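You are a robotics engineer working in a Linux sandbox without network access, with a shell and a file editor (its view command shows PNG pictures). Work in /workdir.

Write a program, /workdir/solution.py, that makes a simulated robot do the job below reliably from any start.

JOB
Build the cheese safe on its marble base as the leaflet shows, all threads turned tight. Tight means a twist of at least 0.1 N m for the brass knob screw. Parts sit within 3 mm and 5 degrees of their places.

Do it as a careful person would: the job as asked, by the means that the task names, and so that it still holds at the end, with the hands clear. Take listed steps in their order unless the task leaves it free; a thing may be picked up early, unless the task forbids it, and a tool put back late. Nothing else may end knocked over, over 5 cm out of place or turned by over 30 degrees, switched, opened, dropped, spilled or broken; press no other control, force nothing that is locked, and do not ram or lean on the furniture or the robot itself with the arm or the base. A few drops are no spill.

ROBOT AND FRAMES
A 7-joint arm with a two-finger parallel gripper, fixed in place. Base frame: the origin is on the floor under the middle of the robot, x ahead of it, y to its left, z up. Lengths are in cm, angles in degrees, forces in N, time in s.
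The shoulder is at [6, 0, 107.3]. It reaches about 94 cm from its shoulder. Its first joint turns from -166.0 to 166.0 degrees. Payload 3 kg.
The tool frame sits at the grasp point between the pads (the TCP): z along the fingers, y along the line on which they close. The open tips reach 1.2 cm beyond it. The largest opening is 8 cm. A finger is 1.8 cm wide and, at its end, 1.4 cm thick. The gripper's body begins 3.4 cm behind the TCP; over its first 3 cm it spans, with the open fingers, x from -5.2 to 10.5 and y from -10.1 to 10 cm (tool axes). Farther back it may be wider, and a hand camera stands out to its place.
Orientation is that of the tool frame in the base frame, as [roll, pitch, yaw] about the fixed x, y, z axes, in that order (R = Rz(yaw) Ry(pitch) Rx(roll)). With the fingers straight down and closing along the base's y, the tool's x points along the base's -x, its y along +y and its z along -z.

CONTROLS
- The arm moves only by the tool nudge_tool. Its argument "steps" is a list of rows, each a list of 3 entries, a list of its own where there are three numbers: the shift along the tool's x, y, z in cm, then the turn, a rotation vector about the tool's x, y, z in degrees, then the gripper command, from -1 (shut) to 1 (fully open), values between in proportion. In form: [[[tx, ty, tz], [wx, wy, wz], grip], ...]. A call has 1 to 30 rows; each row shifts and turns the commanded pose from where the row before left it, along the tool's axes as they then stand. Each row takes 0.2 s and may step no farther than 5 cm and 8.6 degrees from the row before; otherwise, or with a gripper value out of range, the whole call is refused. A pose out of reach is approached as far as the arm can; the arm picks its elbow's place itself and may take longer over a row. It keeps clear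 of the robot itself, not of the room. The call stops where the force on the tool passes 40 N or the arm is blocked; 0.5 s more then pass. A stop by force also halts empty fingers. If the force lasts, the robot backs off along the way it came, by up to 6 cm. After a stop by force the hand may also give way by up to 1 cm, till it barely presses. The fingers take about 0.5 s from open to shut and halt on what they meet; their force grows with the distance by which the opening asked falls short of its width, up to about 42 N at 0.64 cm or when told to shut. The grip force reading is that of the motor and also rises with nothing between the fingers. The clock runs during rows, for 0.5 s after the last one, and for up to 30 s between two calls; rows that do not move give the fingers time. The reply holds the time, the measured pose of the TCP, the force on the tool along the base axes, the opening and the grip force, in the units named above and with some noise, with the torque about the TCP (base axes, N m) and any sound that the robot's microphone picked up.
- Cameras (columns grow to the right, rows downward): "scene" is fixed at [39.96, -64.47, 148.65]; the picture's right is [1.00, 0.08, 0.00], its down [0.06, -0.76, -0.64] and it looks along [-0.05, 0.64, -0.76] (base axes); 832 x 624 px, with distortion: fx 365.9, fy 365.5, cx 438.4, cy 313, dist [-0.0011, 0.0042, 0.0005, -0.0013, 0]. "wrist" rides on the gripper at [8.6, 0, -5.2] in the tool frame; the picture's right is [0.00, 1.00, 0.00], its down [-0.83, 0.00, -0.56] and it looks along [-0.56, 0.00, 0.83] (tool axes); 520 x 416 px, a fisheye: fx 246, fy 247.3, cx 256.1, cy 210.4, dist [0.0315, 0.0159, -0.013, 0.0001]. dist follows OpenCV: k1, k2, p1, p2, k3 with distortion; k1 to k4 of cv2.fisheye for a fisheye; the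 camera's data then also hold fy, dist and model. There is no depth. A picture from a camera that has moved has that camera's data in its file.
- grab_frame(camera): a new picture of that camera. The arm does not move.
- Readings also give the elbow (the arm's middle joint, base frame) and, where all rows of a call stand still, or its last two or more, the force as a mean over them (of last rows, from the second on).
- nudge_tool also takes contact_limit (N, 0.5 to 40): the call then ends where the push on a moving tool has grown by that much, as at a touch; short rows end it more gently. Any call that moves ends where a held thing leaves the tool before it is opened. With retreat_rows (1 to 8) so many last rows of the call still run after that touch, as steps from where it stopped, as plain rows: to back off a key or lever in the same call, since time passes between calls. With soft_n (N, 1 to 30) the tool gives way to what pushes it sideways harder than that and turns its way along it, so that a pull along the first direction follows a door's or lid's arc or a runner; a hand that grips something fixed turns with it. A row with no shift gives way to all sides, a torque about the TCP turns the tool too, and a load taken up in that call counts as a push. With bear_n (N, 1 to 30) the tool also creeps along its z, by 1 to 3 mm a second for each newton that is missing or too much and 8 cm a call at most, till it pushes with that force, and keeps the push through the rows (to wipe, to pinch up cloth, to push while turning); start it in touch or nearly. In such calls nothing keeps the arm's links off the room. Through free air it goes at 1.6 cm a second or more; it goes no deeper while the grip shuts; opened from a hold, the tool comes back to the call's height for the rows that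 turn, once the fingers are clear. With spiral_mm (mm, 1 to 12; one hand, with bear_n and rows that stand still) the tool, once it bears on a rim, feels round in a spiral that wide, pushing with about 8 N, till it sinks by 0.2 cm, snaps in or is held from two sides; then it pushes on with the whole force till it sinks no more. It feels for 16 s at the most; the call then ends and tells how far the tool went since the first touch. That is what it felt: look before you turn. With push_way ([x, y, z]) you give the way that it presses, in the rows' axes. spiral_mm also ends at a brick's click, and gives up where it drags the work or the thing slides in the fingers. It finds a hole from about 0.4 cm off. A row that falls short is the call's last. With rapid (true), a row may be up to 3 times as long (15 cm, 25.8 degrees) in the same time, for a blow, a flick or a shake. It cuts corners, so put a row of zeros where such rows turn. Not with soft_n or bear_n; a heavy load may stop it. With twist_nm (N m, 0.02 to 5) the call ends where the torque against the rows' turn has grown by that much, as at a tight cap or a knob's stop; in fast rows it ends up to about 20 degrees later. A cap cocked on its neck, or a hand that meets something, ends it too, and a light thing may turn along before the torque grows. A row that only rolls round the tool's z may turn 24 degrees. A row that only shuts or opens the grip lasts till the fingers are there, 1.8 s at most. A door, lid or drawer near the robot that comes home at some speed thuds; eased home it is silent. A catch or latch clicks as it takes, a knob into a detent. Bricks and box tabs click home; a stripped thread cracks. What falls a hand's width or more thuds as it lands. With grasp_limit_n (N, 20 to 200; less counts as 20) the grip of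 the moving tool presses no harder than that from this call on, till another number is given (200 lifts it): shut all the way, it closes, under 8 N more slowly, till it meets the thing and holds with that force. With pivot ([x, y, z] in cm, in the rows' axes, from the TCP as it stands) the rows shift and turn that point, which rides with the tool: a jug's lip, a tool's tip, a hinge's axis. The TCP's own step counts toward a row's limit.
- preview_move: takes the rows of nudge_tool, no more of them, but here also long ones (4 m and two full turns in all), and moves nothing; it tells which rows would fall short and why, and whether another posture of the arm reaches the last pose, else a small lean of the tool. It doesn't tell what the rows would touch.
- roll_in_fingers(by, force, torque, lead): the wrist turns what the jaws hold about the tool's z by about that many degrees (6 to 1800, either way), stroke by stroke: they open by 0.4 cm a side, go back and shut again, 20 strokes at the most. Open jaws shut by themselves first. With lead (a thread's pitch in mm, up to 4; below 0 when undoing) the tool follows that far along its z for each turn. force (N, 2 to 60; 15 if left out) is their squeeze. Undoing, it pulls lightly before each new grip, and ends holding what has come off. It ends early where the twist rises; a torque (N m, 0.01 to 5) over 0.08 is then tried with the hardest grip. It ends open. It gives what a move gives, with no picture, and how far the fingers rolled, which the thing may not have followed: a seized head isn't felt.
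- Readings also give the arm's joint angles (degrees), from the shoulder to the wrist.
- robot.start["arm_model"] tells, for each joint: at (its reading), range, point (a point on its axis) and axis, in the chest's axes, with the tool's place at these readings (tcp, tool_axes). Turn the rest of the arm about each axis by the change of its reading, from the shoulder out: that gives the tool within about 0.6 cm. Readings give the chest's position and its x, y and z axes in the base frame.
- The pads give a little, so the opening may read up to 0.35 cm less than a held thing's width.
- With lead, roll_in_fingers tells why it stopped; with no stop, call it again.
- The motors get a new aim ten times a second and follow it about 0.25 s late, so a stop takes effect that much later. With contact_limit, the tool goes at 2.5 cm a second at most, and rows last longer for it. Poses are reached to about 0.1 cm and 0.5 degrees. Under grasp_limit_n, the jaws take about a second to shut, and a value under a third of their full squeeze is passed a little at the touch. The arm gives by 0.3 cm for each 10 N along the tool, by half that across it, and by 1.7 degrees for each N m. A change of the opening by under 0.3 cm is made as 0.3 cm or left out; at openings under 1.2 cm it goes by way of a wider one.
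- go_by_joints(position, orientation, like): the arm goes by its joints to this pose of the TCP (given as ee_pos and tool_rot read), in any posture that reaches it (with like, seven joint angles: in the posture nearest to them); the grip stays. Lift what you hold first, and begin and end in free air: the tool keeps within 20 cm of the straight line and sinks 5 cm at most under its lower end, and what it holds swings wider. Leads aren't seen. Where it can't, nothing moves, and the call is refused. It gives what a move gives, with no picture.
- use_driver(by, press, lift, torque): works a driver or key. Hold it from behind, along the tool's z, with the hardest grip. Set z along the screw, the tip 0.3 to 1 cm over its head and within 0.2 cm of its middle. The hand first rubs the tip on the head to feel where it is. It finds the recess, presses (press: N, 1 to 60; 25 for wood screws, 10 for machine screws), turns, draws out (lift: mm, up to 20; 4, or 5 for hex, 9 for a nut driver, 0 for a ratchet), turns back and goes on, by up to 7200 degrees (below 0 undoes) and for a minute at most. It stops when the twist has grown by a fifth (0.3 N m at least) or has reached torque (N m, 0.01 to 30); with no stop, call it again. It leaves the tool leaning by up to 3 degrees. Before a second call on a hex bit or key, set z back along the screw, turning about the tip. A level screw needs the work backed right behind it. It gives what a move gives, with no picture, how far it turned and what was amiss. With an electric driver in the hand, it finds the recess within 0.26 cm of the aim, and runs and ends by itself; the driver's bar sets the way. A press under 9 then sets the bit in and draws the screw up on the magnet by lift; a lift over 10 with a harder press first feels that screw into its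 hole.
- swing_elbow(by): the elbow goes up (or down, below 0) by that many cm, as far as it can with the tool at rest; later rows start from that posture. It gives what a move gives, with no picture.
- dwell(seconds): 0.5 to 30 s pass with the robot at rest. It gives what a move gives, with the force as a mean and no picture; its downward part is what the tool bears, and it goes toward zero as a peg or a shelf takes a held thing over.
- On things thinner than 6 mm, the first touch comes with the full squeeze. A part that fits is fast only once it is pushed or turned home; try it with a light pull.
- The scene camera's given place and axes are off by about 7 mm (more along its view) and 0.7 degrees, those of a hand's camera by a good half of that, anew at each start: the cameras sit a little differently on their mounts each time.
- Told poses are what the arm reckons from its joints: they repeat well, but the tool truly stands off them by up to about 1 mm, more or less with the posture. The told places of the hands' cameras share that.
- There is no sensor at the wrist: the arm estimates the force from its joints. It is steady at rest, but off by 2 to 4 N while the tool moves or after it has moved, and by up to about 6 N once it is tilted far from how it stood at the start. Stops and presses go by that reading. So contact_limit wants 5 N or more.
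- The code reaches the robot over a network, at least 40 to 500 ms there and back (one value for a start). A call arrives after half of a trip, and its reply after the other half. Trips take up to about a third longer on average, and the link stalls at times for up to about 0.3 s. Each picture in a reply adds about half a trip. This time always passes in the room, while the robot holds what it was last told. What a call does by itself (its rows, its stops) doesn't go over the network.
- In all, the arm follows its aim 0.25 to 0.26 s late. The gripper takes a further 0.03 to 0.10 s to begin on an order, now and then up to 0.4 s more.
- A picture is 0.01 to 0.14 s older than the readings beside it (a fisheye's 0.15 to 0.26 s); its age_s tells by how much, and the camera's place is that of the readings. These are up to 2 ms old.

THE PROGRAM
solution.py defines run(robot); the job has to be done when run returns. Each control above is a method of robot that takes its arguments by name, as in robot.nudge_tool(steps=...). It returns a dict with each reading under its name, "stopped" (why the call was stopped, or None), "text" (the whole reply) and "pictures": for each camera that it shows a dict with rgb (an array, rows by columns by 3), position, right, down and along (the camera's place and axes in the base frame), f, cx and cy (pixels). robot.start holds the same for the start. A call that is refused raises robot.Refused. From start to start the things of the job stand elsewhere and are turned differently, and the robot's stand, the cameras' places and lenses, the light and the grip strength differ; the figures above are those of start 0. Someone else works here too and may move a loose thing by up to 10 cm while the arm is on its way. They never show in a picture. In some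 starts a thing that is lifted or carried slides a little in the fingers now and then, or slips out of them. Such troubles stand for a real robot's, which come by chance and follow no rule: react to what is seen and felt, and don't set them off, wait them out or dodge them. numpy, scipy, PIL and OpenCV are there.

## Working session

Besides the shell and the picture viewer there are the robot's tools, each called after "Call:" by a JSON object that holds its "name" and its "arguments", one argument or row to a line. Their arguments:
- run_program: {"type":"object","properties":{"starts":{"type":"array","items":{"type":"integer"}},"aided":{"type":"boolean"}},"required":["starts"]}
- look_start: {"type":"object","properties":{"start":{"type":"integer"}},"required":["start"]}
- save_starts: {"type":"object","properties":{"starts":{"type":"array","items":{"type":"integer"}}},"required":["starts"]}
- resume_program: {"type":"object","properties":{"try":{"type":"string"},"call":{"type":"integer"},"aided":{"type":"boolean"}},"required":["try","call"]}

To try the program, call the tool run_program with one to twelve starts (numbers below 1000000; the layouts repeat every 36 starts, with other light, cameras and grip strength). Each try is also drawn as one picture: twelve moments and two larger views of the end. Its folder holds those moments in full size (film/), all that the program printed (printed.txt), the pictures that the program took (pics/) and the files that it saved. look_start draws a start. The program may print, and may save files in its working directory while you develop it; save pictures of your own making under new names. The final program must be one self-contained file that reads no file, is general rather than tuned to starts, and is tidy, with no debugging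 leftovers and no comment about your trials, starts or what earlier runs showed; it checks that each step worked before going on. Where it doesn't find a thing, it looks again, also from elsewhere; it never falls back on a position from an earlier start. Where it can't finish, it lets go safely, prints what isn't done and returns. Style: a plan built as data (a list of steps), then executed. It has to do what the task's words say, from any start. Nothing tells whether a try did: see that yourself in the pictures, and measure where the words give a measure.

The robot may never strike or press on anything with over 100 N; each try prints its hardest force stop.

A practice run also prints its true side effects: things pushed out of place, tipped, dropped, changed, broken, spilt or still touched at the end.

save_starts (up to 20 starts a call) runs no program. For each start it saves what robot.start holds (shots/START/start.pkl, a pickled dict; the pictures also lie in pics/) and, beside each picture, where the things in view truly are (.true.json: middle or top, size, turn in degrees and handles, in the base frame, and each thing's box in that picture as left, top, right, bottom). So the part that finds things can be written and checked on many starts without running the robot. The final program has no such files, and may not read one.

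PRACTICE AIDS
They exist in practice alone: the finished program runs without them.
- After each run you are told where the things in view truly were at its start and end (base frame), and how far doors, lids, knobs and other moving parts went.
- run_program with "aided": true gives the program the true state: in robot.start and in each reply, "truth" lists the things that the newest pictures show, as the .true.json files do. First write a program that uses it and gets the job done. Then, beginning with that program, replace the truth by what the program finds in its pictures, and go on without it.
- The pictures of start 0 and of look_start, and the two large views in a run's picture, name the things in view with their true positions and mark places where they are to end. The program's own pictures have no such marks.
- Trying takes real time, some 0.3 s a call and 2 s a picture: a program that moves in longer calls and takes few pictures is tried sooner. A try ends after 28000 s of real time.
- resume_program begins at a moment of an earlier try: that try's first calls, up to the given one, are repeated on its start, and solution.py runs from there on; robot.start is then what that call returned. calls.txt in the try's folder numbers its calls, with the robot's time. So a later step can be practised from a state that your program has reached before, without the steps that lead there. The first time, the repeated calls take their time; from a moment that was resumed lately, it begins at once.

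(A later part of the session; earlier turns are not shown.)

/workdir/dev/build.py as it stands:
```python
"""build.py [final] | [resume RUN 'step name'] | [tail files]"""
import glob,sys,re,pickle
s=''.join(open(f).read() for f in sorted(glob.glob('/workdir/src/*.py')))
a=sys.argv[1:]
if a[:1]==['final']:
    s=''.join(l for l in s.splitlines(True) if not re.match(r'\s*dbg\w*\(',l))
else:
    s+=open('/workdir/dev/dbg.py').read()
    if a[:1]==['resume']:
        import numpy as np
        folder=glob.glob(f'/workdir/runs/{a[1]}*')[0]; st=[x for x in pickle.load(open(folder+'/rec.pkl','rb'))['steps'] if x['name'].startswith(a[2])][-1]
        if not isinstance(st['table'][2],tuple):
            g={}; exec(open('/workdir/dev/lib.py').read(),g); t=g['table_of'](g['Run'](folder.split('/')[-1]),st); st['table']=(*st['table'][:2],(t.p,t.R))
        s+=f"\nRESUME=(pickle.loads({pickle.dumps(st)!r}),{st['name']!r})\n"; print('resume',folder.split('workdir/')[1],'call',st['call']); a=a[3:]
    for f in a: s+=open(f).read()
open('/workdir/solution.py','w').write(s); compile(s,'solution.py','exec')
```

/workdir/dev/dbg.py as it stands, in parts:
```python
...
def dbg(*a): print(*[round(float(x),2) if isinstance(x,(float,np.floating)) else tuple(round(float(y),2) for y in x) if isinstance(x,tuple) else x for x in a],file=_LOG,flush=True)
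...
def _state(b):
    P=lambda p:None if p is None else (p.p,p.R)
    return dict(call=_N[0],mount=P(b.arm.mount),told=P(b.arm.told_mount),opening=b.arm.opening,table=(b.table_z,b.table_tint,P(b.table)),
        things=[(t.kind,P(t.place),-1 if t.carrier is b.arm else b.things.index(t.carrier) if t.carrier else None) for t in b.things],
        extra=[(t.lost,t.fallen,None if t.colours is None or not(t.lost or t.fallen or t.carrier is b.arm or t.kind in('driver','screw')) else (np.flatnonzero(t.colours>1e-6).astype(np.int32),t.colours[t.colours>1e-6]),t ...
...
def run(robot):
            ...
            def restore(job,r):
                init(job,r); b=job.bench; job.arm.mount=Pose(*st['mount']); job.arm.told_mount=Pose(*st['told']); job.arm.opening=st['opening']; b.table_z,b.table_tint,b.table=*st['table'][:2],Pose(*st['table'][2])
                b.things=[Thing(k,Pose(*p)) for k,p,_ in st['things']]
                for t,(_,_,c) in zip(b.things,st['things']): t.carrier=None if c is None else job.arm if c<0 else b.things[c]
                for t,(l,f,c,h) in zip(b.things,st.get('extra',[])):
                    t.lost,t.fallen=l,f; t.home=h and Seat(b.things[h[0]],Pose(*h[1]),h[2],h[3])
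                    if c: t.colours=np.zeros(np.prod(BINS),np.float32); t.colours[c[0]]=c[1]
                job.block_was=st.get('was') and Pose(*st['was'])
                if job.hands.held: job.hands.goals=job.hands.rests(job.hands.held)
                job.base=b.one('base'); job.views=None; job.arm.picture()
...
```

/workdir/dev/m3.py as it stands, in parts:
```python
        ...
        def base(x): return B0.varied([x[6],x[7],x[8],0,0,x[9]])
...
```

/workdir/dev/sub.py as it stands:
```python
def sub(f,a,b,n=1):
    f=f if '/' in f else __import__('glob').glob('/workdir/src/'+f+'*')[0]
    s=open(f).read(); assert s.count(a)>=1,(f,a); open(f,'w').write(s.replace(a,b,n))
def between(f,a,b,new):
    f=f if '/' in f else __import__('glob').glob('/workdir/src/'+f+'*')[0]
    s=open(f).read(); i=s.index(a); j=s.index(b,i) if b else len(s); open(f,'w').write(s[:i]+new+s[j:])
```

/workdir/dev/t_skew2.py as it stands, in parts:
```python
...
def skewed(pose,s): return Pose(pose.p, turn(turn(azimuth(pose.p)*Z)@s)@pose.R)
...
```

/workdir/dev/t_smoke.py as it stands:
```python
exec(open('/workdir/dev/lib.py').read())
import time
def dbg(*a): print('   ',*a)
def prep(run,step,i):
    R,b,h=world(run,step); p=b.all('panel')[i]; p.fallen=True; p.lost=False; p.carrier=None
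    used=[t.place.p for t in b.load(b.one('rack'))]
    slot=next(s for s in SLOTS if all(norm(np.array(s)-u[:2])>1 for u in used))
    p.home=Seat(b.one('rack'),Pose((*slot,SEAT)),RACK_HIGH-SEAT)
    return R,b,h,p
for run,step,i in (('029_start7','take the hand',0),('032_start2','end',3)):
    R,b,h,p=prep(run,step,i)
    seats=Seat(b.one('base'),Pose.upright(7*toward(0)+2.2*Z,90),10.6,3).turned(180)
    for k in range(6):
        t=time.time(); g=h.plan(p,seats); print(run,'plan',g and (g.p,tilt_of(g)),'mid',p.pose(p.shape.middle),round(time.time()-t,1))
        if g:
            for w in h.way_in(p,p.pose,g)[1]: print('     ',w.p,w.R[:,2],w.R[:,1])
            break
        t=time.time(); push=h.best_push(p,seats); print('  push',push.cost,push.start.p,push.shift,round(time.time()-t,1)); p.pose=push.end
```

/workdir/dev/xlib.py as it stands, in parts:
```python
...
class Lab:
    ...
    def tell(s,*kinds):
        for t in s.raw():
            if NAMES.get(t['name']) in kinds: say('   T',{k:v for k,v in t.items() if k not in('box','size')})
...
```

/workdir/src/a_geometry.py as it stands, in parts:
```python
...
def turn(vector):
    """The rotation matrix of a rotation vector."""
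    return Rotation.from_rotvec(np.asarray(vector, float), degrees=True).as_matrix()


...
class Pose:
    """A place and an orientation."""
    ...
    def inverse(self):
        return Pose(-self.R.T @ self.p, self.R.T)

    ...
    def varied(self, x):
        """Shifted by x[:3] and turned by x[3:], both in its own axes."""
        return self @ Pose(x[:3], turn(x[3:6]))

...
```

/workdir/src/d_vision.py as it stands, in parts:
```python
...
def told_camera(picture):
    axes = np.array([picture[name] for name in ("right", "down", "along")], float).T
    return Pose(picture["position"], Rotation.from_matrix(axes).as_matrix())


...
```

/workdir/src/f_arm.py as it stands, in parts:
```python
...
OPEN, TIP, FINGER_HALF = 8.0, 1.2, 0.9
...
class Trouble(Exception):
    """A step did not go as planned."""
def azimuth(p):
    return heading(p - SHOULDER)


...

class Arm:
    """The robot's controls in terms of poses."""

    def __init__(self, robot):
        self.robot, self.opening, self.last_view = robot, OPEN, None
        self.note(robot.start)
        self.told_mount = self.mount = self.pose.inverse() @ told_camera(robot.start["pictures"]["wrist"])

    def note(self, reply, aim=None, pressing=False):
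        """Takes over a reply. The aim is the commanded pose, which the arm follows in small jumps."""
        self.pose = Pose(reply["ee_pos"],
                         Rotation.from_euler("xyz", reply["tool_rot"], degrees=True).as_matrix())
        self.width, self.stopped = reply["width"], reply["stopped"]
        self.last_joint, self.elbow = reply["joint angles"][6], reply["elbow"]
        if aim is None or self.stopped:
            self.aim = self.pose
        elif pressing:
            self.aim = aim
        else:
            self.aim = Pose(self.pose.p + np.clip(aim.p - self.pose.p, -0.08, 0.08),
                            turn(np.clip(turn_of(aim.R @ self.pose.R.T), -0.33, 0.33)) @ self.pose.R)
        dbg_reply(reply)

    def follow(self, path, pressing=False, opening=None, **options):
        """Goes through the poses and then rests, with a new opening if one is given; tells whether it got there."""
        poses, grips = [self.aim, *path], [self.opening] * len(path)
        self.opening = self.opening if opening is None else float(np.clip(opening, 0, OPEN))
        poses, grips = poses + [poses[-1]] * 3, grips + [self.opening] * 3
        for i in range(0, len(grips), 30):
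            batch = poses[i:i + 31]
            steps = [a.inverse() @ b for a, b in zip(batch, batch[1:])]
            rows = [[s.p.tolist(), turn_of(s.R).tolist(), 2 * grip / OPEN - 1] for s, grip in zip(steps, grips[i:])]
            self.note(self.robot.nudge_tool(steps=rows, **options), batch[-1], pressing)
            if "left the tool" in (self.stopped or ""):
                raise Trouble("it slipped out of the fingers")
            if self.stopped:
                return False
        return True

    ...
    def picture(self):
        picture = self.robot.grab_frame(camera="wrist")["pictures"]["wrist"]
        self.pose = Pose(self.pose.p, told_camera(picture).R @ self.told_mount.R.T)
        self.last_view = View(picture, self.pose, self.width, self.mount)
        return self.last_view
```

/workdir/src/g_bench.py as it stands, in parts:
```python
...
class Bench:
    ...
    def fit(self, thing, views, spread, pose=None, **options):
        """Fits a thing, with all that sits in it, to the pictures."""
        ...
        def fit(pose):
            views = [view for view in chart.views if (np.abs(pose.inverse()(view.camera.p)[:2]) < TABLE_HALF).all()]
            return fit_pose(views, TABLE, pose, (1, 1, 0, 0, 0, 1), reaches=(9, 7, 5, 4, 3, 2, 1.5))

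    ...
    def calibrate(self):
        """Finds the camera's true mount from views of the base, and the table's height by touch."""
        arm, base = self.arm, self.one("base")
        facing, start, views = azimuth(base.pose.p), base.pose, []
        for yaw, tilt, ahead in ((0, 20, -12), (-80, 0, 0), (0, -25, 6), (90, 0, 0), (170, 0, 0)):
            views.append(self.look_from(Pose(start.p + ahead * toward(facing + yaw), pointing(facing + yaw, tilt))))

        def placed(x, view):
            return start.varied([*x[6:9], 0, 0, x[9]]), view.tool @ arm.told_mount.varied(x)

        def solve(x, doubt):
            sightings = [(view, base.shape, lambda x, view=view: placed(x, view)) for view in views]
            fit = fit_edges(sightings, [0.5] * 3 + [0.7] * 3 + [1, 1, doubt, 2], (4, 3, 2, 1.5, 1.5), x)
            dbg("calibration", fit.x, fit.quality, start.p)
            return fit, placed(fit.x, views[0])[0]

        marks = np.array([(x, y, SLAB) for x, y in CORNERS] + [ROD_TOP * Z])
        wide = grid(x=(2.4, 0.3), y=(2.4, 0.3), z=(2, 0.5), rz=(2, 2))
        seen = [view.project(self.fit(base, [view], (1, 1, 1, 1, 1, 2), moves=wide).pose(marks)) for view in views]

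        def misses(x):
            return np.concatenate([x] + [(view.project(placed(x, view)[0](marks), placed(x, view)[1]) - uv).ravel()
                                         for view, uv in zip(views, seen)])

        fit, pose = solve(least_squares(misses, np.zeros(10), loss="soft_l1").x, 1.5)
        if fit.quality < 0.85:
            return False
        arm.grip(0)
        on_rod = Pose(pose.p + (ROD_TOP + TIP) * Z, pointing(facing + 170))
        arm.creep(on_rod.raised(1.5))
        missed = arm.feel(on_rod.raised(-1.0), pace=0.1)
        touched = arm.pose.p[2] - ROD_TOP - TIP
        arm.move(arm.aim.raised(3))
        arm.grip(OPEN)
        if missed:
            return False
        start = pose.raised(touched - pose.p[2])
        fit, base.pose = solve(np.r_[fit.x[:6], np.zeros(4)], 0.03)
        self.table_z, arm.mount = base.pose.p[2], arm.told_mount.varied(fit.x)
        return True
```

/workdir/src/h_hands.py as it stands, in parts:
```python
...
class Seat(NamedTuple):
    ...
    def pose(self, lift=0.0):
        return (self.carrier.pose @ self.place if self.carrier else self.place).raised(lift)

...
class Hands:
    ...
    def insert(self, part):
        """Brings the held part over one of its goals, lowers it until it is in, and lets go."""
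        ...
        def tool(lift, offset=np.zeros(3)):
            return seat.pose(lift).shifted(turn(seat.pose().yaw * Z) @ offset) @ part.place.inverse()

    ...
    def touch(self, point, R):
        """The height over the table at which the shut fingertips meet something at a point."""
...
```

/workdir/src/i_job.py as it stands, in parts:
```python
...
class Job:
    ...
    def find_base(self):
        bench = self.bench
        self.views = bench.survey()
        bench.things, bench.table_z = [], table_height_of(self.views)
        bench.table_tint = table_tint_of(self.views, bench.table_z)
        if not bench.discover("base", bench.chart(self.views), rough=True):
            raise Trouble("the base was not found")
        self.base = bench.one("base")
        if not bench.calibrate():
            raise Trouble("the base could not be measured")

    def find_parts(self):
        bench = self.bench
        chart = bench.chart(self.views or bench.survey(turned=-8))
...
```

```bash
cd /workdir && python3 - <<'E'
import sys; sys.path.insert(0,'dev')
from sub import *
sub('f_arm','''        self.robot, self.opening, self.last_view = robot, OPEN, None
''','''        self.robot, self.opening, self.last_view, self.skew = robot, OPEN, None, np.zeros(2)
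''')
sub('f_arm','''        self.pose = Pose(reply["ee_pos"],
                         Rotation.from_euler("xyz", reply["tool_rot"], degrees=True).as_matrix())
''','''        told = Pose(reply["ee_pos"], Rotation.from_euler("xyz", reply["tool_rot"], degrees=True).as_matrix())
        self.pose = skewed(told, self.skew)
''')
sub('f_arm','''            steps = [a.inverse() @ b for a, b in zip(batch, batch[1:])]
''','''            told = [skewed(pose, -self.skew) for pose in batch]
            steps = [a.inverse() @ b for a, b in zip(told, told[1:])]
''')
sub('f_arm','''        self.pose = Pose(self.pose.p, told_camera(picture).R @ self.told_mount.R.T)
''','''        self.pose = skewed(Pose(self.pose.p, told_camera(picture).R @ self.told_mount.R.T), self.skew)
''')
sub('f_arm','''class Arm:
''','''def skewed(tool, skew):
    """A pose of the tool with the small lean, about the arm's line and across it, that its joints do not tell."""
    return Pose(tool.p, turn(turn(azimuth(tool.p) * Z) @ np.r_[skew, 0]) @ tool.R)


class Arm:
''')
sub('g_bench','''view.tool @ arm.told_mount.varied(x)

''','''skewed(view.tool, x[10:]) @ arm.told_mount.varied(x)

''')
sub('g_bench','[1, 1, doubt, 2], (4, 3, 2, 1.5, 1.5), x)','[1, 1, doubt, 2, 0.2, 0.2], (4, 3, 2, 1.5, 1.5), x)')
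sub('g_bench','least_squares(misses, np.zeros(10), loss','least_squares(misses, np.zeros(12), loss')
sub('g_bench','if fit.quality < 0.85:','if fit.quality < 0.75:')
sub('g_bench','''solve(np.r_[fit.x[:6], np.zeros(4)], 0.03)
        self.table_z, arm.mount = base.pose.p[2], arm.told_mount.varied(fit.x)
''','''solve(np.r_[fit.x[:6], np.zeros(4), fit.x[10:]], 0.03)
        self.table_z, arm.mount, arm.skew = base.pose.p[2], arm.told_mount.varied(fit.x), fit.x[10:]
        arm.aim = skewed(arm.aim, arm.skew)
''')
sub('g_bench',"Finds the camera's true mount from views of the base, and the table's height by touch.","Finds the camera's true mount and the hand's lean from views of the base, and the table's height by touch.")
sub('i_job','''            raise Trouble("the base could not be measured")
''','''            raise Trouble("the base could not be measured")
        for view in self.views:
            view.tool = skewed(view.tool, self.arm.skew)
''')
sub('dev/dbg.py','opening=b.arm.opening,','opening=b.arm.opening,skew=b.arm.skew,')
sub('dev/dbg.py',"job.arm.opening=st['opening'];","job.arm.opening=st['opening']; job.arm.skew=st.get('skew',np.zeros(2)); job.arm.aim=skewed(job.arm.aim,job.arm.skew);")
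E
grep -n "arm.note\|self.note(" src/*.py; cat src/h_hands.py
```

```text
src/f_arm.py:179:        self.note(robot.start)
src/f_arm.py:207:            self.note(self.robot.nudge_tool(steps=rows, **options), batch[-1], pressing)
src/f_arm.py:243:            self.note(self.robot.swing_elbow(by=sag), self.aim)
src/i_job.py:146:            arm.note(self.robot.roll_in_fingers(by=720, force=15, torque=0.06, lead=0.8))
src/i_job.py:197:            arm.note(reply)

# ---------------------------------------------------------------------------------- handling

class Handling(NamedTuple):
    """How a kind of part is held."""
    height: float       # of the grasp point over the foot of the standing part
    ledge: float        # of the surface under the fingertips over that foot
    width: float        # that the fingers read when they hold it
    opening: float      # of the fingers as they come in
    yaws: range         # the hand's possible headings in the part's frame
    tilts: tuple        # the hand's possible tilts
    play: tuple         # how much the part may shift and turn in the fingers, in the tool's axes
    pinches: tuple      # the heights at which it can be taken when it has fallen over


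ANY_YAW, ANY_TILT = range(0, 360, 10), (0, 10, 15, -10, -15, -20, -24, -28, -32, -36, -40, -45)
ROUND_PLAY = (0.3, 0.1, 0.05, 0.5, 1, 0)
HANDLING = {
    "sleeve": Handling(3.3, 0.0, 2.3, 4.0, ANY_YAW, ANY_TILT, ROUND_PLAY, (2.1, 3.3)),
    "shelf": Handling(2.1, 0.6, 2.7, 4.4, ANY_YAW, ANY_TILT, ROUND_PLAY, ()),
    "post": Handling(10.5, 0.0, 2.17, 3.6, range(0, 360, 90), (0,), (0.2, 0.1, 0.04, 0.7, 1, 1), (8, 10.5, 6, 3)),
    "panel": Handling(9.8, 0.0, 0.55, 2.2, range(180, 181), (0,), (0.2, 0.03, 0.04, 0.3, 0.7, 0.3), ()),
    "roof": Handling(2.55, ROOF_PLATE, 4.27, 6.4, ANY_YAW, ANY_TILT, (0.2, 0.1, 0.04, 0.3, 0.7, 1), ()),
    "knob": Handling(1.6, 0.0, 3.3, 5.0, ANY_YAW, ANY_TILT, ROUND_PLAY, (0.9,)),
    "screw": Handling(2.75, 1.3, 0.9, 2.4, range(0, 360, 5), (10, -10), (0.15, 0.05, 0.03, 0, 0, 0), (1.45, 0.6)),
    "driver": Handling(17.7, 0.0, 3.15, 5.0, range(90, 360, 180), (0,), (0.1, 0.05, 0.04, 0.7, 1, 0), (16.5, 18)),
}
# The turns that leave a part as it was.
SYMMETRIES = {"sleeve": [UPSIDE_DOWN], "post": [UPSIDE_DOWN], "panel": [turn(180 * axis) for axis in (X, Y, Z)]}
# Where on the pads a fallen part may be pinched, in the tool's frame.
PADS = [np.array([x, 0, z]) for x in (0, -0.35, 0.35, -0.62, 0.62) for z in (0, 0.45, 0.75, 0.92)]
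HOLDER_HIGH = {"stand": SLAB, "rack": RACK_HIGH, "block": BLOCK_HIGH}
STEEPEST, STEEPEST_SHUT = np.cos(np.radians(72)), 0.72      # the fingers' least dip; the most of their shutting
SCOOP_TILT, PAD_STEP = 38, np.array([0, OPEN / 2 + 0.42, -1.15])
SLID_IN_FINGERS = grid(x=(1.0, 0.1), z=(2.0, 0.1), ry=(10, 1)) - (0, 0, 1.5, 0, 0, 0)
SPUN_IN_FINGERS = grid(x=(0.45, 0.15), z=(0.72, 0.12), ry=(7.5, 1.5), rz=(10, 1)) - (0, 0, 0.6, 0, 0, 0)
LEANT_IN_HOLE, LEANT_IN_SLOT = grid(rx=(5, 0.4), ry=(5, 0.4)), grid(rx=(5, 0.25))
# Sideways offsets that are tried in turn when a part does not go in.
OFFSETS = [0.1 * np.array([x, y, 0]) for x, y in ((0, 0), (0, 0), (0, 1), (0, -1), (1, 0), (-1, 0), (1, 1), (-1, -1),
                                                  (1, -1), (-1, 1), (0, 2), (0, -2), (2, 0), (-2, 0))]


class Seat(NamedTuple):
    """Where a part can be put. A lift is the part's height over that place."""
    carrier: Thing      # None for the table
    place: Pose
    mouth: float        # the lift at which it enters
    drop: float = 0.0   # the highest lift at which it may be let go

    def pose(self, lift=0.0):
        return (self.carrier.pose @ self.place if self.carrier else self.place).raised(lift)

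    def lift_of(self, part):
        return part.pose.p[2] - self.pose().p[2]

    def turned(self, step):
        """The seat with the part turned about its axis by each multiple of the step."""
        return [self._replace(place=self.place @ Pose(R=turn(yaw * Z))) for yaw in range(0, 360, step)]


def poses_of(part):
    """Poses that describe a part equally well: upright ones if there are any, else with a level y axis if it is round."""
    poses = [turned_about_middle(part.shape, part.pose, R) for R in [np.eye(3)] + SYMMETRIES.get(part.kind, [])]
    if any(pose.lean < 15 for pose in poses) or part.kind not in ROUND + ("screw",):
        return [pose for pose in poses if pose.lean < 15] or poses
    return [pose @ Pose(R=turn((heading(pose.R[2]) + spin) * Z))
            for pose in poses for spin in ((0,) if pose.lean < 170 else (0, 30, 60))]


def lies_flat(pose):
    """Whether a panel's faces are too level for the fingers to shut on them."""
    return abs(pose.R[2, 1]) > STEEPEST_SHUT


def tipped_up(pose, short=0.0):
    """A flat panel, tipped up about its lower long edge to where it can be pinched, or so many degrees less."""
    side = -np.sign(pose.R[2, 1])
    rise = max(0.0, 90 - SCOOP_TILT - short - heading((abs(pose.R[2, 1]), pose.R[2, 2])))
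    return pose @ Pose(0.3 * side * Y, turn(rise * side * X)) @ Pose(-0.3 * side * Y)


def scoop(pose, grasp):
    """The poses by which the step behind one finger's pad gets under a flat panel's edge and lifts it.

    The finger presses on a little as it rises, to keep the edge on the step. Shutting does the last 18 degrees.
    """
    R, ahead = tipped_up(pose).R @ grasp.R, -unit(pose.R[:, 2] * (1, 1, 0))
    step = R @ (PAD_STEP * (1, -np.sign(R[2, 1]), 1))
    edges = [tipped_up(pose, short)((grasp.p[0], -0.3 * np.sign(pose.R[2, 1]), PANEL_HIGH)) for short in (90, 38, 28, 18)]
    way = [Pose(edge - step + 0.15 * (edge[2] - edges[0][2]) * ahead, R) for edge in edges]
    beside = way[0].shifted(-2.4 * ahead)
    return [beside.raised(4.5), beside] + way


def panel_grasps(pose):
    """Grasps along the upper long edge of a fallen panel. The camera sees it best from beyond its end."""
    flat = lies_flat(pose)
    for x, tilt in product((0, 1.5, 3, 4.2, 5.2, -1.5, -3, -5.2), (0,) if flat else range(-70, 71, 10)):
        grasp = Pose((x, 0, PANEL_HIGH - 0.7), pointing(180, tilt))
        down = -((tipped_up(pose) if flat else pose) @ grasp).R[2, 2]
        if down > STEEPEST and pose.R[2, 2] > -0.3:
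            yield 0.4 * (1 - down) + (0.08 if flat else 0.02) * abs(x) + 0.2 * (x < 0) + 0.004 * abs(tilt), grasp


def grasps_of(part, pose):
    """The ways to hold a part that is at a pose, each as a cost and the tool's pose in the part's frame."""
    rule = HANDLING[part.kind]
    if part.kind == "panel" and part.fallen:
        yield from panel_grasps(pose)
    elif pose.lean < 15 or not rule.pinches:
        for tilt, yaw in product(rule.tilts, rule.yaws):
            tips = TIP * np.cos(np.radians(tilt)) + FINGER_HALF * np.sin(np.radians(abs(tilt)))
            yield 0.006 * abs(tilt), Pose(max(rule.height, rule.ledge + tips + 0.12) * Z, pointing(yaw, tilt))
    else:
        for R in (pointing(yaw, tilt) for yaw in range(0, 360, 90) for tilt in range(-180, 180, 5)):
            _, slope, down = -pose.R[2] @ R
            if down > STEEPEST and abs(slope) < STEEPEST_SHUT:
                for (rank, height), pad in product(enumerate(rule.pinches), PADS):
                    yield 0.4 * (1 - down) + 0.05 * rank + 0.2 * pad @ pad, Pose(height * Z - R @ pad, R)


class Push(NamedTuple):
    """A straight push with the shut fingers."""
    cost: float
    start: Pose         # of the tool
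    shift: np.ndarray
    end: Pose           # of the part


def laid_flat(part, pose, level):
    """A lying part's pose once it has come to rest on a level."""
    up = pose.R[:, 1 if part.kind == "panel" else np.abs(pose.R[2]).argmax()]
    flat = turned_about_middle(part.shape, pose, pose.R.T @ swing(up * np.sign(up[2]), Z) @ pose.R)
    return flat.raised(level - flat(part.shape.cloud)[:, 2].min())


class Pusher:
    """Foresees where pushes along a lying part's own axes would take it."""

    RUN_UP, LENGTHS = 0.8, np.arange(0, 36, 0.5)

    def __init__(self, part, scene):
        self.part, self.relief, cloud = part, Relief(scene, 0), part.shape.cloud
        self.near, self.firm = self.relief.widened(1.25), self.relief.widened(-1.5)
        self.core = np.unique(np.clip(cloud, cloud.min(0) + 0.29, cloud.max(0) - 0.29).round(1), axis=0)
        self.hand = hand_cloud(0)[hand_cloud(0)[:, 2] > -6] - TIP * Z

    def pushes(self, pose):
        """All pushes from a pose."""
        rolls = self.part.kind in ROUND + ("screw", "driver") and 15 < pose.lean < 165
        for index, sign in product((2,) if rolls else range(3), (1, -1)):
            if abs(pose.R[2, index]) < 0.42 and np.ptp(self.core[:, index]) > 0.1:
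                yield from self.along(pose, sign * pose.R[:, index], np.ptp(self.part.shape.cloud[:, index]) / 2)

    def along(self, pose, axis, half):
        ahead, middle, core = unit(axis * (1, 1, 0)), pose(self.part.shape.middle), pose(self.core)
        rear, shifts = middle - half * axis, self.LENGTHS[:, None] * ahead
        rear[2] = max(rear[2], self.relief.at(rear + 0.3 * ahead) + 0.3)
        bodies = core + (shifts + self.LENGTHS[:, None] * max(axis[2], 0) * Z)[:, None]
        levels = self.relief.at(bodies).max(1)
        firm = (self.firm.at(middle + shifts) > levels - 0.1) & (levels > 0)
        open_way = np.logical_and.accumulate(self.relief.gap(bodies) > min(0, self.relief.gap(core)) - 0.05)
        open_way[2:] &= np.logical_and.accumulate(levels > levels[0] - 0.5)[:-2]    # it drops away from the fingers
        propped = (abs(axis[2]) < 0.09) & ~firm[0] & (self.LENGTHS < 7) & (levels > levels[0] - 0.1)
        costs = 8 + self.LENGTHS + 0.5 * np.cumsum(self.near.gap(bodies) < 0)
        left = open_way & (firm | propped) & (self.LENGTHS > 0)
        for lean, yaw in product((0, 13, 26), (0, 180, 90, 270)):
            R = turn(-lean * toward(azimuth(rear) + 90)) @ pointing(heading(ahead) + yaw)
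            nose = R @ turn(yaw * Z) @ -X * (1.4 if yaw % 180 else FINGER_HALF)
            tip = (rear - nose - self.RUN_UP * ahead) * (1, 1, 0)
            if not left.any() or spare_roll(Pose(tip, R)) < 25:
                continue
            tips = tip + np.vstack([[0 * ahead], shifts[1:] + self.RUN_UP * ahead])
            heights = np.maximum.accumulate(0.2 - self.relief.gap(self.hand @ R.T + tips[:, None]))
            radii = np.linalg.norm((tips - SHOULDER)[:, :2], axis=1)
            can = np.logical_and.accumulate((heights + nose[2] < rear[2] + 0.05) & (radii > 30) & (radii < 79 + 0.3 * lean))
            for i in np.flatnonzero(left & can):
                moved, start = pose.shifted(shifts[i]), tip + max(heights[i], rear[2] - 1) * Z - TIP * R[:, 2]
                yield Push(costs[i] + 2 * (yaw % 180 > 0) + 0.1 * lean, Pose(start, R), tips[i] - tip,
                           laid_flat(self.part, moved, levels[i]) if firm[i] else moved)
            left &= ~can

    def looks_free(self, pose):
        """Whether a finger could get under a panel's long edge, or down on both sides of another part."""
        if self.part.kind == "panel":
            spots = pose([(x, 0, z) for x in range(-5, 6, 2) for z in (-0.6, PANEL_HIGH + 0.6)])
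            return (spots[:, 2] - self.near.at(spots)).max() > 2.2
        spots = pose(self.part.shape.middle) + 2.5 * np.array([X, Y, -X, -Y])
        return self.near.gap(spots) > 0 and self.firm.at(spots).min() > 0

    def search(self, pose, possible):
        """Where runs of pushes lead, the cheapest first, as (first push, pose). The first push has to be possible."""
        order, seen, expanded = count(), set(), set()
        queue = sorted((push.cost, next(order), push, push.end) for push in self.pushes(pose) if possible(push))
        while queue and len(expanded) < 500:
            cost, _, first, end = heappop(queue)
            fine, coarse = (tuple(np.round((end.p - pose.p) / step)) for step in (0.5, 2.5))
            if fine not in seen and self.looks_free(end):
                yield first, end
            for push in self.pushes(end) if coarse not in expanded else ():
                heappush(queue, (cost + push.cost, next(order), first, push.end))
            seen.add(fine)
            expanded.add(coarse)


class Hands:
    """Taking parts and putting them in."""

    def __init__(self, bench):
        self.arm, self.bench = bench.arm, bench
        self.goals = self.bound_for = None      # the seats that the part in hand may go to, and the chosen one
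        self.mishaps = 0                        # since that part was taken

    @property
    def held(self):
        return next(iter(self.bench.load(self.arm)), None)

    def see(self, thing, station):
        """Looks at a thing from over a station, and finds it again if it was moved."""
        for _ in range(3):
            view = self.bench.look_from(station())
            if self.bench.confirm(thing.ground, view):
                return view
            self.bench.find_again(thing.ground)
        raise Trouble(f"the {thing.ground.kind} could not be measured")

    # Choosing a grasp

    def tip_gap(self, tools, opening, others):
        """How far the fingertips stay from the table and from the other things."""
        corners = rectangle(2 * FINGER_HALF, opening) + rectangle(2 * FINGER_HALF, opening + 2.8)
        tips = np.vstack([tool([(x, y, TIP) for x, y in corners]) for tool in tools])
        return min(self.bench.table_gap(tips), -others.depths(tips).max())

    def ease(self, tools, opening, others, floor=-np.inf):
        """How comfortably the arm comes down through the poses: 1 with room to spare, below 0 where it can't.

        It looks no further once the result is below the floor.
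        """
        bench = self.bench

        def measures():
            for tool in tools[::-1]:
                yield 4 * bench.table_gap(tool(finger_cloud(opening)))
                yield bench.table_gap(tool(BODY_CLOUD))
                yield min(spare_reach(tool) / 1.3, spare_bend(tool) / 3, spare_roll(tool) / 12)
                yield wrist_of(tool)[2] - LINK_RADIUS - 1 - bench.table_z
            yield 4 * self.tip_gap(tools, opening, others)
            for tool in tools[::-1] + [within_reach(tools[0].raised(7))]:
                yield clearance(tool, opening, others.cloud) / 1.5

        ease = 1.0
        for measure in measures():
            ease = min(ease, measure)
            if ease < floor:
                break
        return ease

    def way_in(self, part, pose, grasp):
        """The fingers' opening and the poses by which they come to a grasp on a part that is at a pose."""
        tool, opening = pose @ grasp, HANDLING[part.kind].opening
        if part.kind == "screw" and not part.fallen:
            return opening, [tool.shifted(3 * part.carrier.pose.R @ -Y + 2 * Z), tool]
        if part.kind == "panel" and lies_flat(pose):
            return OPEN, scoop(pose, grasp)
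        return opening, [tool.varied([0, 0, -4.5, 0, 0, 0]), tool]

    def best_seat(self, part, grasp, seats, others, floor=-np.inf):
        """The easiest of the seats to reach with a grasp, with its ease; None if all are below the floor."""
< truncated lines 275-368 >
...part, seats):
        """Pushes a part once. A long push toward the table's edge stops short, for a look."""
        arm, bench, push = self.arm, self.bench, self.best_push(part, seats)
        wary = norm(push.shift) > 8 and bench.from_edge(push.end(part.shape.middle)) < 5
        shift = push.shift - 4 * wary * unit(push.shift)
        arm.grip(0)
        bench.fly(push.start)
        arm.creep(push.start)
        arm.feel(push.start.shifted(shift), 9, 0.5)
        part.pose = push.end.shifted((arm.pose.p - push.start.p - push.shift) * (1, 1, 0))
        arm.move(arm.aim.shifted(-0.6 * unit(shift)))
        arm.lift(5, 9)
        arm.grip(OPEN)
        part.lost = not bench.examine(part)
        if part.lost:
            raise Trouble(f"the {part.kind} went astray when it was pushed")

    # Taking a part

    def come_near(self, part, seats):
        """Brings the open hand close to a part, measuring it on the way, and returns the grasp."""
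        arm, bench = self.arm, self.bench
        for _ in range(8):
            grasp, planned = self.plan(part, seats), part.pose
            if not grasp:
                if not part.fallen:
                    break
                self.dislodge(part, seats)
                continue
            opening = self.way_in(part, part.pose, grasp)[0]
            arm.grip(opening if part.kind == "screw" else min(OPEN, opening + 2))

            def before():
                return self.way_in(part, part.pose, grasp)[1][0]

            views = [self.see(part, before)]
            if planned.gap(part.pose)[0] < 1.0 and planned.gap(part.pose)[1] < 10:
                arm.creep(before())
                views.append(arm.picture())
                if bench.confirm(part.ground, views[-1], 0.2):
                    if part.kind == "panel" and not part.fallen:
                        part.pose = bench.fit(part, views, (0.1, 0.03, 0.02, 1, 0, 0.3), moves=LEANT_IN_SLOT).pose
                    if part.colours is None:
                        bench.learn_colours(part, views)
                    return grasp
        raise Trouble(f"the hand cannot get at the {part.kind} or at its place")

    def pinch(self, part, tool):
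        """Shuts the fingers at a pose. Where their tips come close to something, they feel for it first."""
        arm, others = self.arm, self.bench.surroundings(part)
        if self.tip_gap([tool], arm.opening, others) < (0.4 if part.kind == "screw" else 0.2):
            arm.creep(tool.raised(0.5))
            if arm.feel(tool.raised(-0.75), pace=0.1):
                raise Trouble(f"the fingers did not meet what the {part.kind} rests on")
            arm.move(arm.aim.raised(0.1))
        else:
            arm.creep(tool)
        arm.grip(0)

    def scoop_up(self, beside, *way):
        """Gets a finger under a flat panel, then lifts and shuts in one go, before the panel can slide away."""
        arm = self.arm
        arm.creep(beside.raised(0.6))
        over = 0.0 if arm.feel(beside, 7, 0.15) else arm.pose.p[2] - beside.p[2] + 0.08
        arm.move(beside.raised(over))
        arm.creep(way[0].raised(over), 12)
        arm.go(through([station_of(pose.raised(over)) for pose in way], 1.2), opening=0)

    def pick(self, part, seats):
        """Takes a part in such a way that it can go into one of the seats, or come nearer to that."""
        arm, rule, holder = self.arm, HANDLING[part.kind], part.carrier
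        if holder and not part.home:
            part.home = Seat(holder, part.place, HOLDER_HIGH[holder.kind] - part.place.p[2])
        grasp = self.come_near(part, seats)
        opening, (before, *way, tool) = self.way_in(part, part.pose, grasp)
        arm.grip(opening)
        arm.move(before)
        if way:
            self.scoop_up(*way, tool)
        else:
            self.pinch(part, tool)
        dbg("width", part.kind, arm.width)
        if not rule.width - (0.5 if part.fallen else 0.25) < arm.width < rule.width + 0.25:
            arm.grip(opening)
            arm.creep(tool.varied([0, 0, -3, 0, 0, 0]) if way else before)
            part.lost = part.fallen
            raise Trouble(f"the fingers missed the {part.kind}")
        # The shutting fingers centre the part between them and square it up.
        miss = Pose() if way else tool.inverse() @ arm.pose
        part.place = (grasp @ Pose(miss.p * (1, 0, 1), turn(turn_of(miss.R) * Y))).inverse()
        part.carrier, self.bound_for, self.mishaps = arm, None, 0
        if holder or part.fallen:
            arm.lift(part.home.mouth + 0.9 if holder else 2)
        if part.kind == "screw" and holder:
            arm.creep(arm.aim.shifted(before.p - tool.p), 15)

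    def measure_hold(self, part, view):
        """Measures how a part sits in the fingers."""
        if self.arm.width < 0.25:
            raise Trouble(f"the {part.kind} is no longer in the fingers")
        view.blockers, grasp, cloud = [], part.place.inverse(), part.shape.cloud
        odd = part.fallen and tilt_of(grasp) > 16
        shape = (FALLEN_SHAPES if odd else HELD_SHAPES)[part.kind]
        play = (0.15, 0.04, 0.15, 0.5, 2, 0) if odd else HANDLING[part.kind].play
        pinch = part.pose(np.clip(grasp.p, cloud.min(0) + 0.2, cloud.max(0) - 0.2))
        level = Pose(pinch, turn((heading(view.tool.R[:, 1]) - 90) * Z))
        if part.kind == "screw":
            fit = fit_pose([view], shape, part.pose, play, level, reaches=(3, 2, 1.5))
        else:
            overlap = part.pose(cloud)[:, 2].max() - view.tool.p[2] + 1.5
            fit = fit_pose([view], shape, part.pose, play, level, SLID_IN_FINGERS[SLID_IN_FINGERS[:, 2] > -overlap])
        if part.kind == "roof" and fit.quality < 0.8:
            fit = fit_pose([view], shape, part.pose, (0.1, 0.1, 0.1, 0.3, 0.7, 1), level, SPUN_IN_FINGERS)
        dbg_fit(part.kind, [view], shape, part.pose, fit, "held")
        if fit.quality > 0.45:
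            part.pose = fit.pose

    # Putting it in

    def lookout(self, part, carrier, tool):
        """A pose near the tool's from which the carrier shows past the part in the fingers."""
        view, shape, ahead = self.arm.last_view, self.bench.outline_of(carrier), toward(hand_yaw(tool.R))

        def merit(pose):
            count = len(view.imagined(pose, [(part.shape, pose @ part.place)]).sight(shape, carrier.pose)[0])
            return min(count, 90) - norm(pose.p - tool.p)

        return max((within_reach(tool.shifted(by * ahead)) for by in range(3, 22, 2)), key=merit)

    def release_lift(self, part, seat):
        """The least lift at which the hand is still clear of what is around a seat."""
        others, opening, lift = self.bench.surroundings(part), HANDLING[part.kind].opening, seat.drop
        while lift > 0.05 and self.ease([seat.pose(lift - 0.1) @ part.place.inverse()], opening, others, 0.45) > 0.45:
            lift -= 0.1
        return lift

    def insert(self, part):
        """Brings the held part over one of its goals, lowers it until it is in, and lets go."""
        arm, bench = self.arm, self.bench
        seat = self.bound_for = self.best_seat(part, part.place.inverse(), self.goals, bench.surroundings(part))[1]
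        if seat is None:
            raise Trouble(f"the {part.kind} has turned in the fingers")
        carrier, in_sight = seat.carrier, seat.carrier and part.kind != "roof"

        def tool(lift, offset=np.zeros(3)):
            return seat.pose(lift).shifted(turn(seat.pose().yaw * Z) @ offset) @ part.place.inverse()

        if in_sight:
            view = self.see(carrier, lambda: tool(seat.mouth))
        else:
            if carrier:
                self.see(carrier, lambda: self.lookout(part, carrier, tool(seat.mouth + 6.8)))
            view = bench.look_from(tool(seat.mouth))
        self.measure_hold(part, view)
        bench.fly(tool(seat.mouth))
        arm.creep(tool(seat.mouth + 0.5))
        for offset in OFFSETS:
            view = arm.picture()
            self.measure_hold(part, view)
            if in_sight and not bench.confirm(carrier, view, 0.15):
                raise Trouble(f"the {carrier.kind} is not under the {part.kind}")
            arm.move(tool(seat.mouth + 0.3, offset))
            if not arm.feel(tool(seat.mouth - 0.6, offset), 7, 0.15):
                dbg("stuck", part.kind, offset, seat.pose(seat.mouth).inverse()(part.pose.p))
                if not carrier:
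                    return self.let_go(part, seat)
            if seat.lift_of(part) < seat.mouth - 0.42:
                release = self.release_lift(part, seat)
                arm.feel(tool(release if release > 0.05 else -0.35, offset), 9 if carrier else 6, 0.4 if carrier else 0.15)
                dbg("down", part.kind, offset, release, seat.lift_of(part) - release)
                if seat.lift_of(part) < release + 0.25 or not carrier:
                    return self.let_go(part, seat)
            arm.creep(arm.aim.raised(seat.mouth + 0.5 - seat.lift_of(part)), 20)
        raise Trouble(f"the {part.kind} does not go in")

    def let_go(self, part, seat):
        """Leaves a part in its seat. It counts as lost unless it is then seen there."""
        arm = self.arm
        arm.grip(HANDLING[part.kind].opening)
        part.place, part.carrier, part.fallen = seat.place, seat.carrier, not seat.carrier
        arm.lift(6, 9)
        if part.fallen:
            arm.grip(OPEN)
            part.lost = not self.bench.examine(part)
        elif part.kind != "screw":
            part.lost = not self.sits(part, arm.picture())

    def sits(self, part, view):
        """Whether a picture shows a part at its place."""
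        if part.kind == "screw":
            head = part.pose(np.c_[patch(0.4), np.full(len(patch(0.4)), SCREW_HIGH - 0.1)])
            sign = Clues([view], self.bench.scene(part), part).at(head).mean()
            dbg("screw colour", sign)
            return sign > 0.15
        if part.kind == "driver":
            return self.bench.fit(part, [view], (0.1, 0.1, 0.1, 0.7, 0.7, 0), frame=part.pose.raised(2),
                                  moves=LEANT_IN_HOLE).quality > 0.45
        fit = self.bench.fit(part, [view], (0.08, 0.08, 0.15, 0, 0, 0))
        return fit.quality > 0.5 and abs(fit.x[2]) < 0.3

    def transfer(self, part, seats):
        """Gets a part into one of the seats, by way of resting places where one grasp won't do."""
        for _ in range(5):
            if part.lost:
                self.retrieve(part)
            if part.carrier is seats[0].carrier:
                return
            if part is not self.held:
                self.pick(part, seats)
            self.insert(part)
        raise Trouble(f"the {part.kind} did not get to its place")

    def touch(self, point, R):
        """The height over the table at which the shut fingertips meet something at a point."""
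        arm, tool = self.arm, Pose(point + TIP * Z, R)
        arm.grip(0)
        arm.creep(tool.raised(1.5))
        arm.feel(tool.raised(-0.6), 7, 0.15)
        height = arm.pose.p[2] - TIP - self.bench.table_z
        arm.move(arm.aim.raised(2))
        return height

    # After a mishap

    def recover(self):
        """Gets the hand clear. A part that it still holds is kept the first time, and set down the next."""
        arm, part = self.arm, self.held
        arm.grip(0 if part else min(OPEN, max(arm.opening, arm.width + 1.5)))
        if part and arm.width < 0.25:
            part.hand_to(None)
            part.lost = True
        arm.lift(2.5, 20)
        self.mishaps += 1
        if self.held and self.mishaps > 1:
            self.set_down(part)

    def set_down(self, part):
        self.goals = self.rests(part)
        self.insert(part)

    def retrieve(self, part):
        """Finds a part that got away: in its seat, back in its holder or wherever it fell."""
        arm, bench = self.arm, self.bench
        part.hand_to(None)
        fell = part.pose
        bench.fly(arm.aim)
        arm.grip(OPEN)
        for seat in (self.bound_for, part.home):
            if seat and seat.carrier and norm((seat.pose().p - fell.p)[:2]) < 3:
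                view = self.see(seat.carrier, lambda: Pose(seat.pose().p, pointing(azimuth(fell.p))))
                part.place, part.carrier = seat.place, seat.carrier
                if self.sits(part, view):
                    part.lost = part.fallen = False
                    return
                part.place, part.carrier = fell, None
        bench.trace(part)

    # Bringing things within reach

    def make_way(self, holder, lack, most, *hold):
        """If lack() is above zero, slides a holder over free table, by so much at the most, to where it is not."""
        bench, was = self.bench, holder.pose
        if lack() <= 0:
            return
        cloud, half = bench.surroundings(holder, *bench.load(holder)).cloud, holder.shape.cloud[:, :2].max(0)

        def merit(shift):
            beyond = [np.abs(was.shifted(share * shift).inverse()(cloud)[:, :2]) - half for share in (0.3, 0.65, 1)]
            corners = was.shifted(shift)([(x, y, 0) for x, y in rectangle(*2 * half)])
            room = min(1.5, min(map(bench.from_edge, corners)) + 1, *(b.max(1).min() for b in beyond))
            if room < 0:
                return -np.inf
            holder.pose = was.shifted(shift)
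            return room - 0.1 * norm(shift) - 3 * max(lack() + 0.5, 0)

        shift = max([np.zeros(3)] + [length * toward(angle) for length in np.linspace(most / 9, most, 9)
                                     for angle in range(0, 360, 15)], key=merit)
        dbg("make way", holder.kind, shift, merit(shift), lack())
        holder.pose = was
        if not shift.any():
            raise Trouble(f"there is no room to slide the {holder.kind}")
        self.slide(holder, shift, *hold)

    def slide(self, holder, shift, grasps, width, *gripped):
        """Slides a holder over the table by one of the grasps, given in its frame."""
        arm, bench, opening = self.arm, self.bench, min(OPEN, width + 2)
        others = bench.surroundings(holder, *gripped)

        def merit(grasp):
            tool = holder.pose @ grasp
            return (min(self.ease([tool], opening, others), spare_reach(tool.shifted(shift)))
                    - 0.002 * abs(wrist_roll(tool)) - 0.004 * tilt_of(tool))

        grasp = max(grasps, key=merit)
        dbg("slide", holder.kind, shift, merit(grasp), tilt_of(grasp))
        arm.grip(opening)
        self.see(holder, lambda: holder.pose @ grasp)
        arm.creep(within_reach((holder.pose @ grasp).raised(4), 0.3))
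        arm.creep(holder.pose @ grasp)
        arm.grip(0)
        start = arm.pose.p
        if abs(arm.width - width) < 0.3:
            arm.feel(arm.aim.shifted(shift), 30, 0.25)
        arm.grip(opening)
        holder.pose = holder.pose.shifted((arm.pose.p - start) * (1, 1, 0))
        arm.lift(5, 9)
        self.see(holder, lambda: holder.pose @ grasp)
```

```bash
cd /workdir && sed -n 272,372p src/h_hands.py; echo "TRIES[0]=14" > /tmp/p.py; python3 dev/build.py /tmp/p.py; python3 dev/t_smoke.py 2>&1 | tail -5; python3 -m pyflakes solution.py 2>&1 | head
```

```text
            up = seat.place.R[2] @ grasp.R
            if -up[2] > STEEPEST - 0.1 and abs(up[1]) < 0.2:
                tools = [seat.pose(lift) @ grasp for lift in (seat.mouth + 0.5, seat.drop)]
                cost = 0.0002 * abs(wrist_roll(tools[0]))
                ease = self.ease(tools, HANDLING[part.kind].opening, others, best[0] + cost) - cost
                best = max(best, (ease, seat), key=lambda entry: entry[0])
        return best

    def best_grasp(self, part, seats, least, doubt=0.0):
        """The best way to take a part to one of the seats: its ease, the part's pose and the grasp from that pose.

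        The doubt is taken off the ease of getting to the part.
        """
        others = self.bench.surroundings(part)
        in_holder = part.kind == "screw" and not part.fallen
        beside = self.bench.surroundings(part, part.carrier) if in_holder else others
        ups = np.array([seat.place.R[2] for seat in seats])
        options = [(cost + 0.0002 * abs(wrist_roll(pose @ grasp)), pose, grasp) for pose in poses_of(part)
                   for cost, grasp in grasps_of(part, pose) if (-ups @ grasp.R[:, 2]).max() > STEEPEST]
        merit, best = -np.inf, (least, None, None)
        for cost, pose, grasp in sorted(options, key=lambda option: option[0]):
            floor = max(least, merit + cost)
            if floor > 0.98:
                break
            opening, way = self.way_in(part, pose, grasp)
            ease = self.ease(way, opening, beside, floor + doubt) - doubt
            if pose.lean >= 15 and part.kind not in ("shelf", "roof") and ease > floor:
                ease = min(ease, clearance(grasp, opening, part.shape.cloud) / 0.6)
            if ease > floor:
                ease = min(ease, self.best_seat(part, grasp, seats, others, floor)[0])
            if ease > floor:
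                merit, best = ease - cost, (ease, pose, grasp)
        return best

    def rests(self, part):
        """Where a part can be set down upright."""
        if part.kind == "panel":
            taken = [panel.place.p[:2] for panel in self.bench.load(part.home.carrier) if panel is not part]
            return [seat for slot in SLOTS if all(norm(slot - at) > 2 for at in taken)
                    for seat in part.home._replace(place=Pose((*slot, SEAT))).turned(180)]
        if part.kind in ("screw", "driver"):
            return part.home.turned(30)
        return [seat for spot in self.bench.free_spots(part) for seat in Seat(None, Pose(spot), 0.7).turned(30)]

    def beds(self, part):
        """Where a fallen part can be laid down so that a slanting hand gets at its top."""
        others, rule, beds = self.bench.surroundings(part), HANDLING[part.kind], []
        for spot in self.bench.free_spots(part) if rule.pinches else ():
            for yaw in range(0, 360, 30):
                R = turn(yaw * Z) @ turn(90 * Y)
                bed = Pose(spot - R @ part.shape.middle + part.shape.cloud[:, 0].max() * Z, R)
                tools = [Pose(bed(rule.pinches[0] * Z) + 2 * Z, pointing(yaw + flip, tilt))
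                         for flip, tilt in ((180, 40), (0, -50))]
                if max(self.ease([tool], rule.opening, others, 0.6) for tool in tools) > 0.6:
                    beds += Seat(None, bed, 0.7).turned(90)
        return beds

    def plan(self, part, seats):
        """A grasp for the given seats, or else for places from which to take the part anew; None if there is none."""
        over = part.fallen and 15 < part.pose.lean < (165 if part.kind in SYMMETRIES else 181)
        choices = [lambda: [] if over and part.kind == "post" else seats]
        if part.fallen:
            choices += [lambda: self.rests(part), lambda: self.beds(part) if over else []]
        for least in (0.2, 0.0) if part.fallen else (-0.4,):
            for goals in (choice() for choice in choices):
                _, pose, grasp = self.best_grasp(part, goals, least) if goals else (least, None, None)
                if grasp:
                    dbg("grasp", part.kind, "yaw", hand_yaw(grasp.R), "tilt", tilt_of(grasp), (_, tilt_of(pose @ grasp), pose.lean), grasp.p, "to", goals[0].carrier and goals[0].carrier.kind, goals[0].place.lean)
                    part.pose, self.goals = pose, goals
                    return grasp
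        return None

    # Pushing a part to where it can be taken

    def best_push(self, part, seats):
        """The first of the pushes that take a part to where it can be grasped."""
        others, was = self.bench.surroundings(part), poses_of(part)[0]

        def possible(push):
            way = [push.start.shifted(share * push.shift) for share in (0, 0.5, 1)]
            return self.ease(way, 0, others, 0.15) > 0.15

        try:
            for push, part.pose in islice(Pusher(part, self.bench.scene(part)).search(was, possible), 300):
                if part.kind != "panel" or self.best_grasp(part, seats + self.rests(part), 0.1, 0.45)[2]:
                    dbg("push", part.kind, push.shift, "from", was(part.shape.middle), "toward", part.pose(part.shape.middle), push.start.p)
                    return push
        finally:
            part.pose = was
        raise Trouble(f"the hand cannot get at the {part.kind}")

    def dislodge(self, part, seats):
        """Pushes a part once. A long push toward the table's edge stops short, for a look."""
        arm, bench, push = self.arm, self.bench, self.best_push(part, seats)
        wary = norm(push.shift) > 8 and bench.from_edge(push.end(part.shape.middle)) < 5
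        shift = push.shift - 4 * wary * unit(push.shift)
        arm.grip(0)
        bench.fly(push.start)
        arm.creep(push.start)
        arm.feel(push.start.shifted(shift), 9, 0.5)
        part.pose = push.end.shifted((arm.pose.p - push.start.p - push.shift) * (1, 1, 0))
      [61.108  2.499 75.851] [-0.075  0.611 -0.788] [-0.097  0.782  0.616]
      [60.814  4.881 75.851] [-0.075  0.611 -0.788] [-0.097  0.782  0.616]
      [60.734  5.53  78.246] [-0.075  0.611 -0.788] [-0.097  0.782  0.616]
      [60.635  6.33  79.877] [-0.075  0.611 -0.788] [-0.097  0.782  0.616]
      [60.505  7.385 81.387] [-0.075  0.611 -0.788] [-0.097  0.782  0.616]
python3.13: No module named pyflakes
```

Call:
{"name": "run_program", "arguments": {
  "starts": [20],
  "aided": true
}}

```text
start 20: the program ran to its end; ended at 1078 s after 396 calls; force stops 0; side effects: none; picture: runs/051_start20/film.png
truly, at the start (base frame, cm): marble base middle [42.0, 55.8, 82.1], turned -46.0 degrees; beech spacer sleeve middle [34.8, 39.9, 76.1], turned 58.0 degrees; round cheese shelf middle [18.0, 57.8, 75.1], turned -40.0 degrees; grooved post middle [6.7, 72.4, 80.8], turned -61.0 degrees; grooved post middle [9.7, 67.1, 80.8], turned -61.0 degrees; grooved post middle [14.9, 70.1, 80.8], turned -61.0 degrees; grooved post middle [12.0, 75.3, 80.8], turned -61.0 degrees; gauze panel middle [53.4, 37.0, 79.7], turned -34.0 degrees; gauze panel middle [55.7, 40.3, 79.7], turned -34.0 degrees; gauze panel middle [57.9, 43.6, 79.7], turned -34.0 degrees; gauze panel middle [60.1, 47.0, 79.7], turned -34.0 degrees; green safe roof middle [32.6, 78.5, 75.4], turned -54.0 degrees; white china knob middle [52.8, 20.7, 75.0], turned 97.0 degrees; brass knob screw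 middle [68.0, 25.6, 78.0], turned -7.0 degrees; cross screwdriver middle [68.7, 31.3, 84.8], turned -101.0 degrees
truly, at the end (base frame, cm): marble base middle [42.0, 55.8, 82.1], turned -46.0 degrees; beech spacer sleeve middle [41.9, 55.8, 78.3], turned 75.0 degrees; round cheese shelf middle [42.0, 55.7, 81.5], turned -56.0 degrees; grooved post middle [41.7, 45.9, 80.8], turned 44.0 degrees; grooved post middle [51.9, 55.5, 80.8], turned 134.0 degrees; gauze panel middle [46.8, 50.7, 81.1], turned 43.0 degrees; gauze panel middle [47.0, 60.6, 81.1], turned 133.0 degrees; green safe roof middle [42.0, 55.8, 87.6], turned -47.0 degrees; white china knob middle [42.0, 55.8, 90.0], turned -172.0 degrees; brass knob screw middle [42.0, 55.8, 90.5], turned 7.0 degrees; cross screwdriver middle [68.7, 31.3, 84.8], turned -103.0 degrees; screwdriver holder middle [68.4, 28.5, 76.2], turned -7.0 degrees; panel holder middle [56.8, 42.0, 75.3], turned -34.0 degrees
The cheese safe is built.
```

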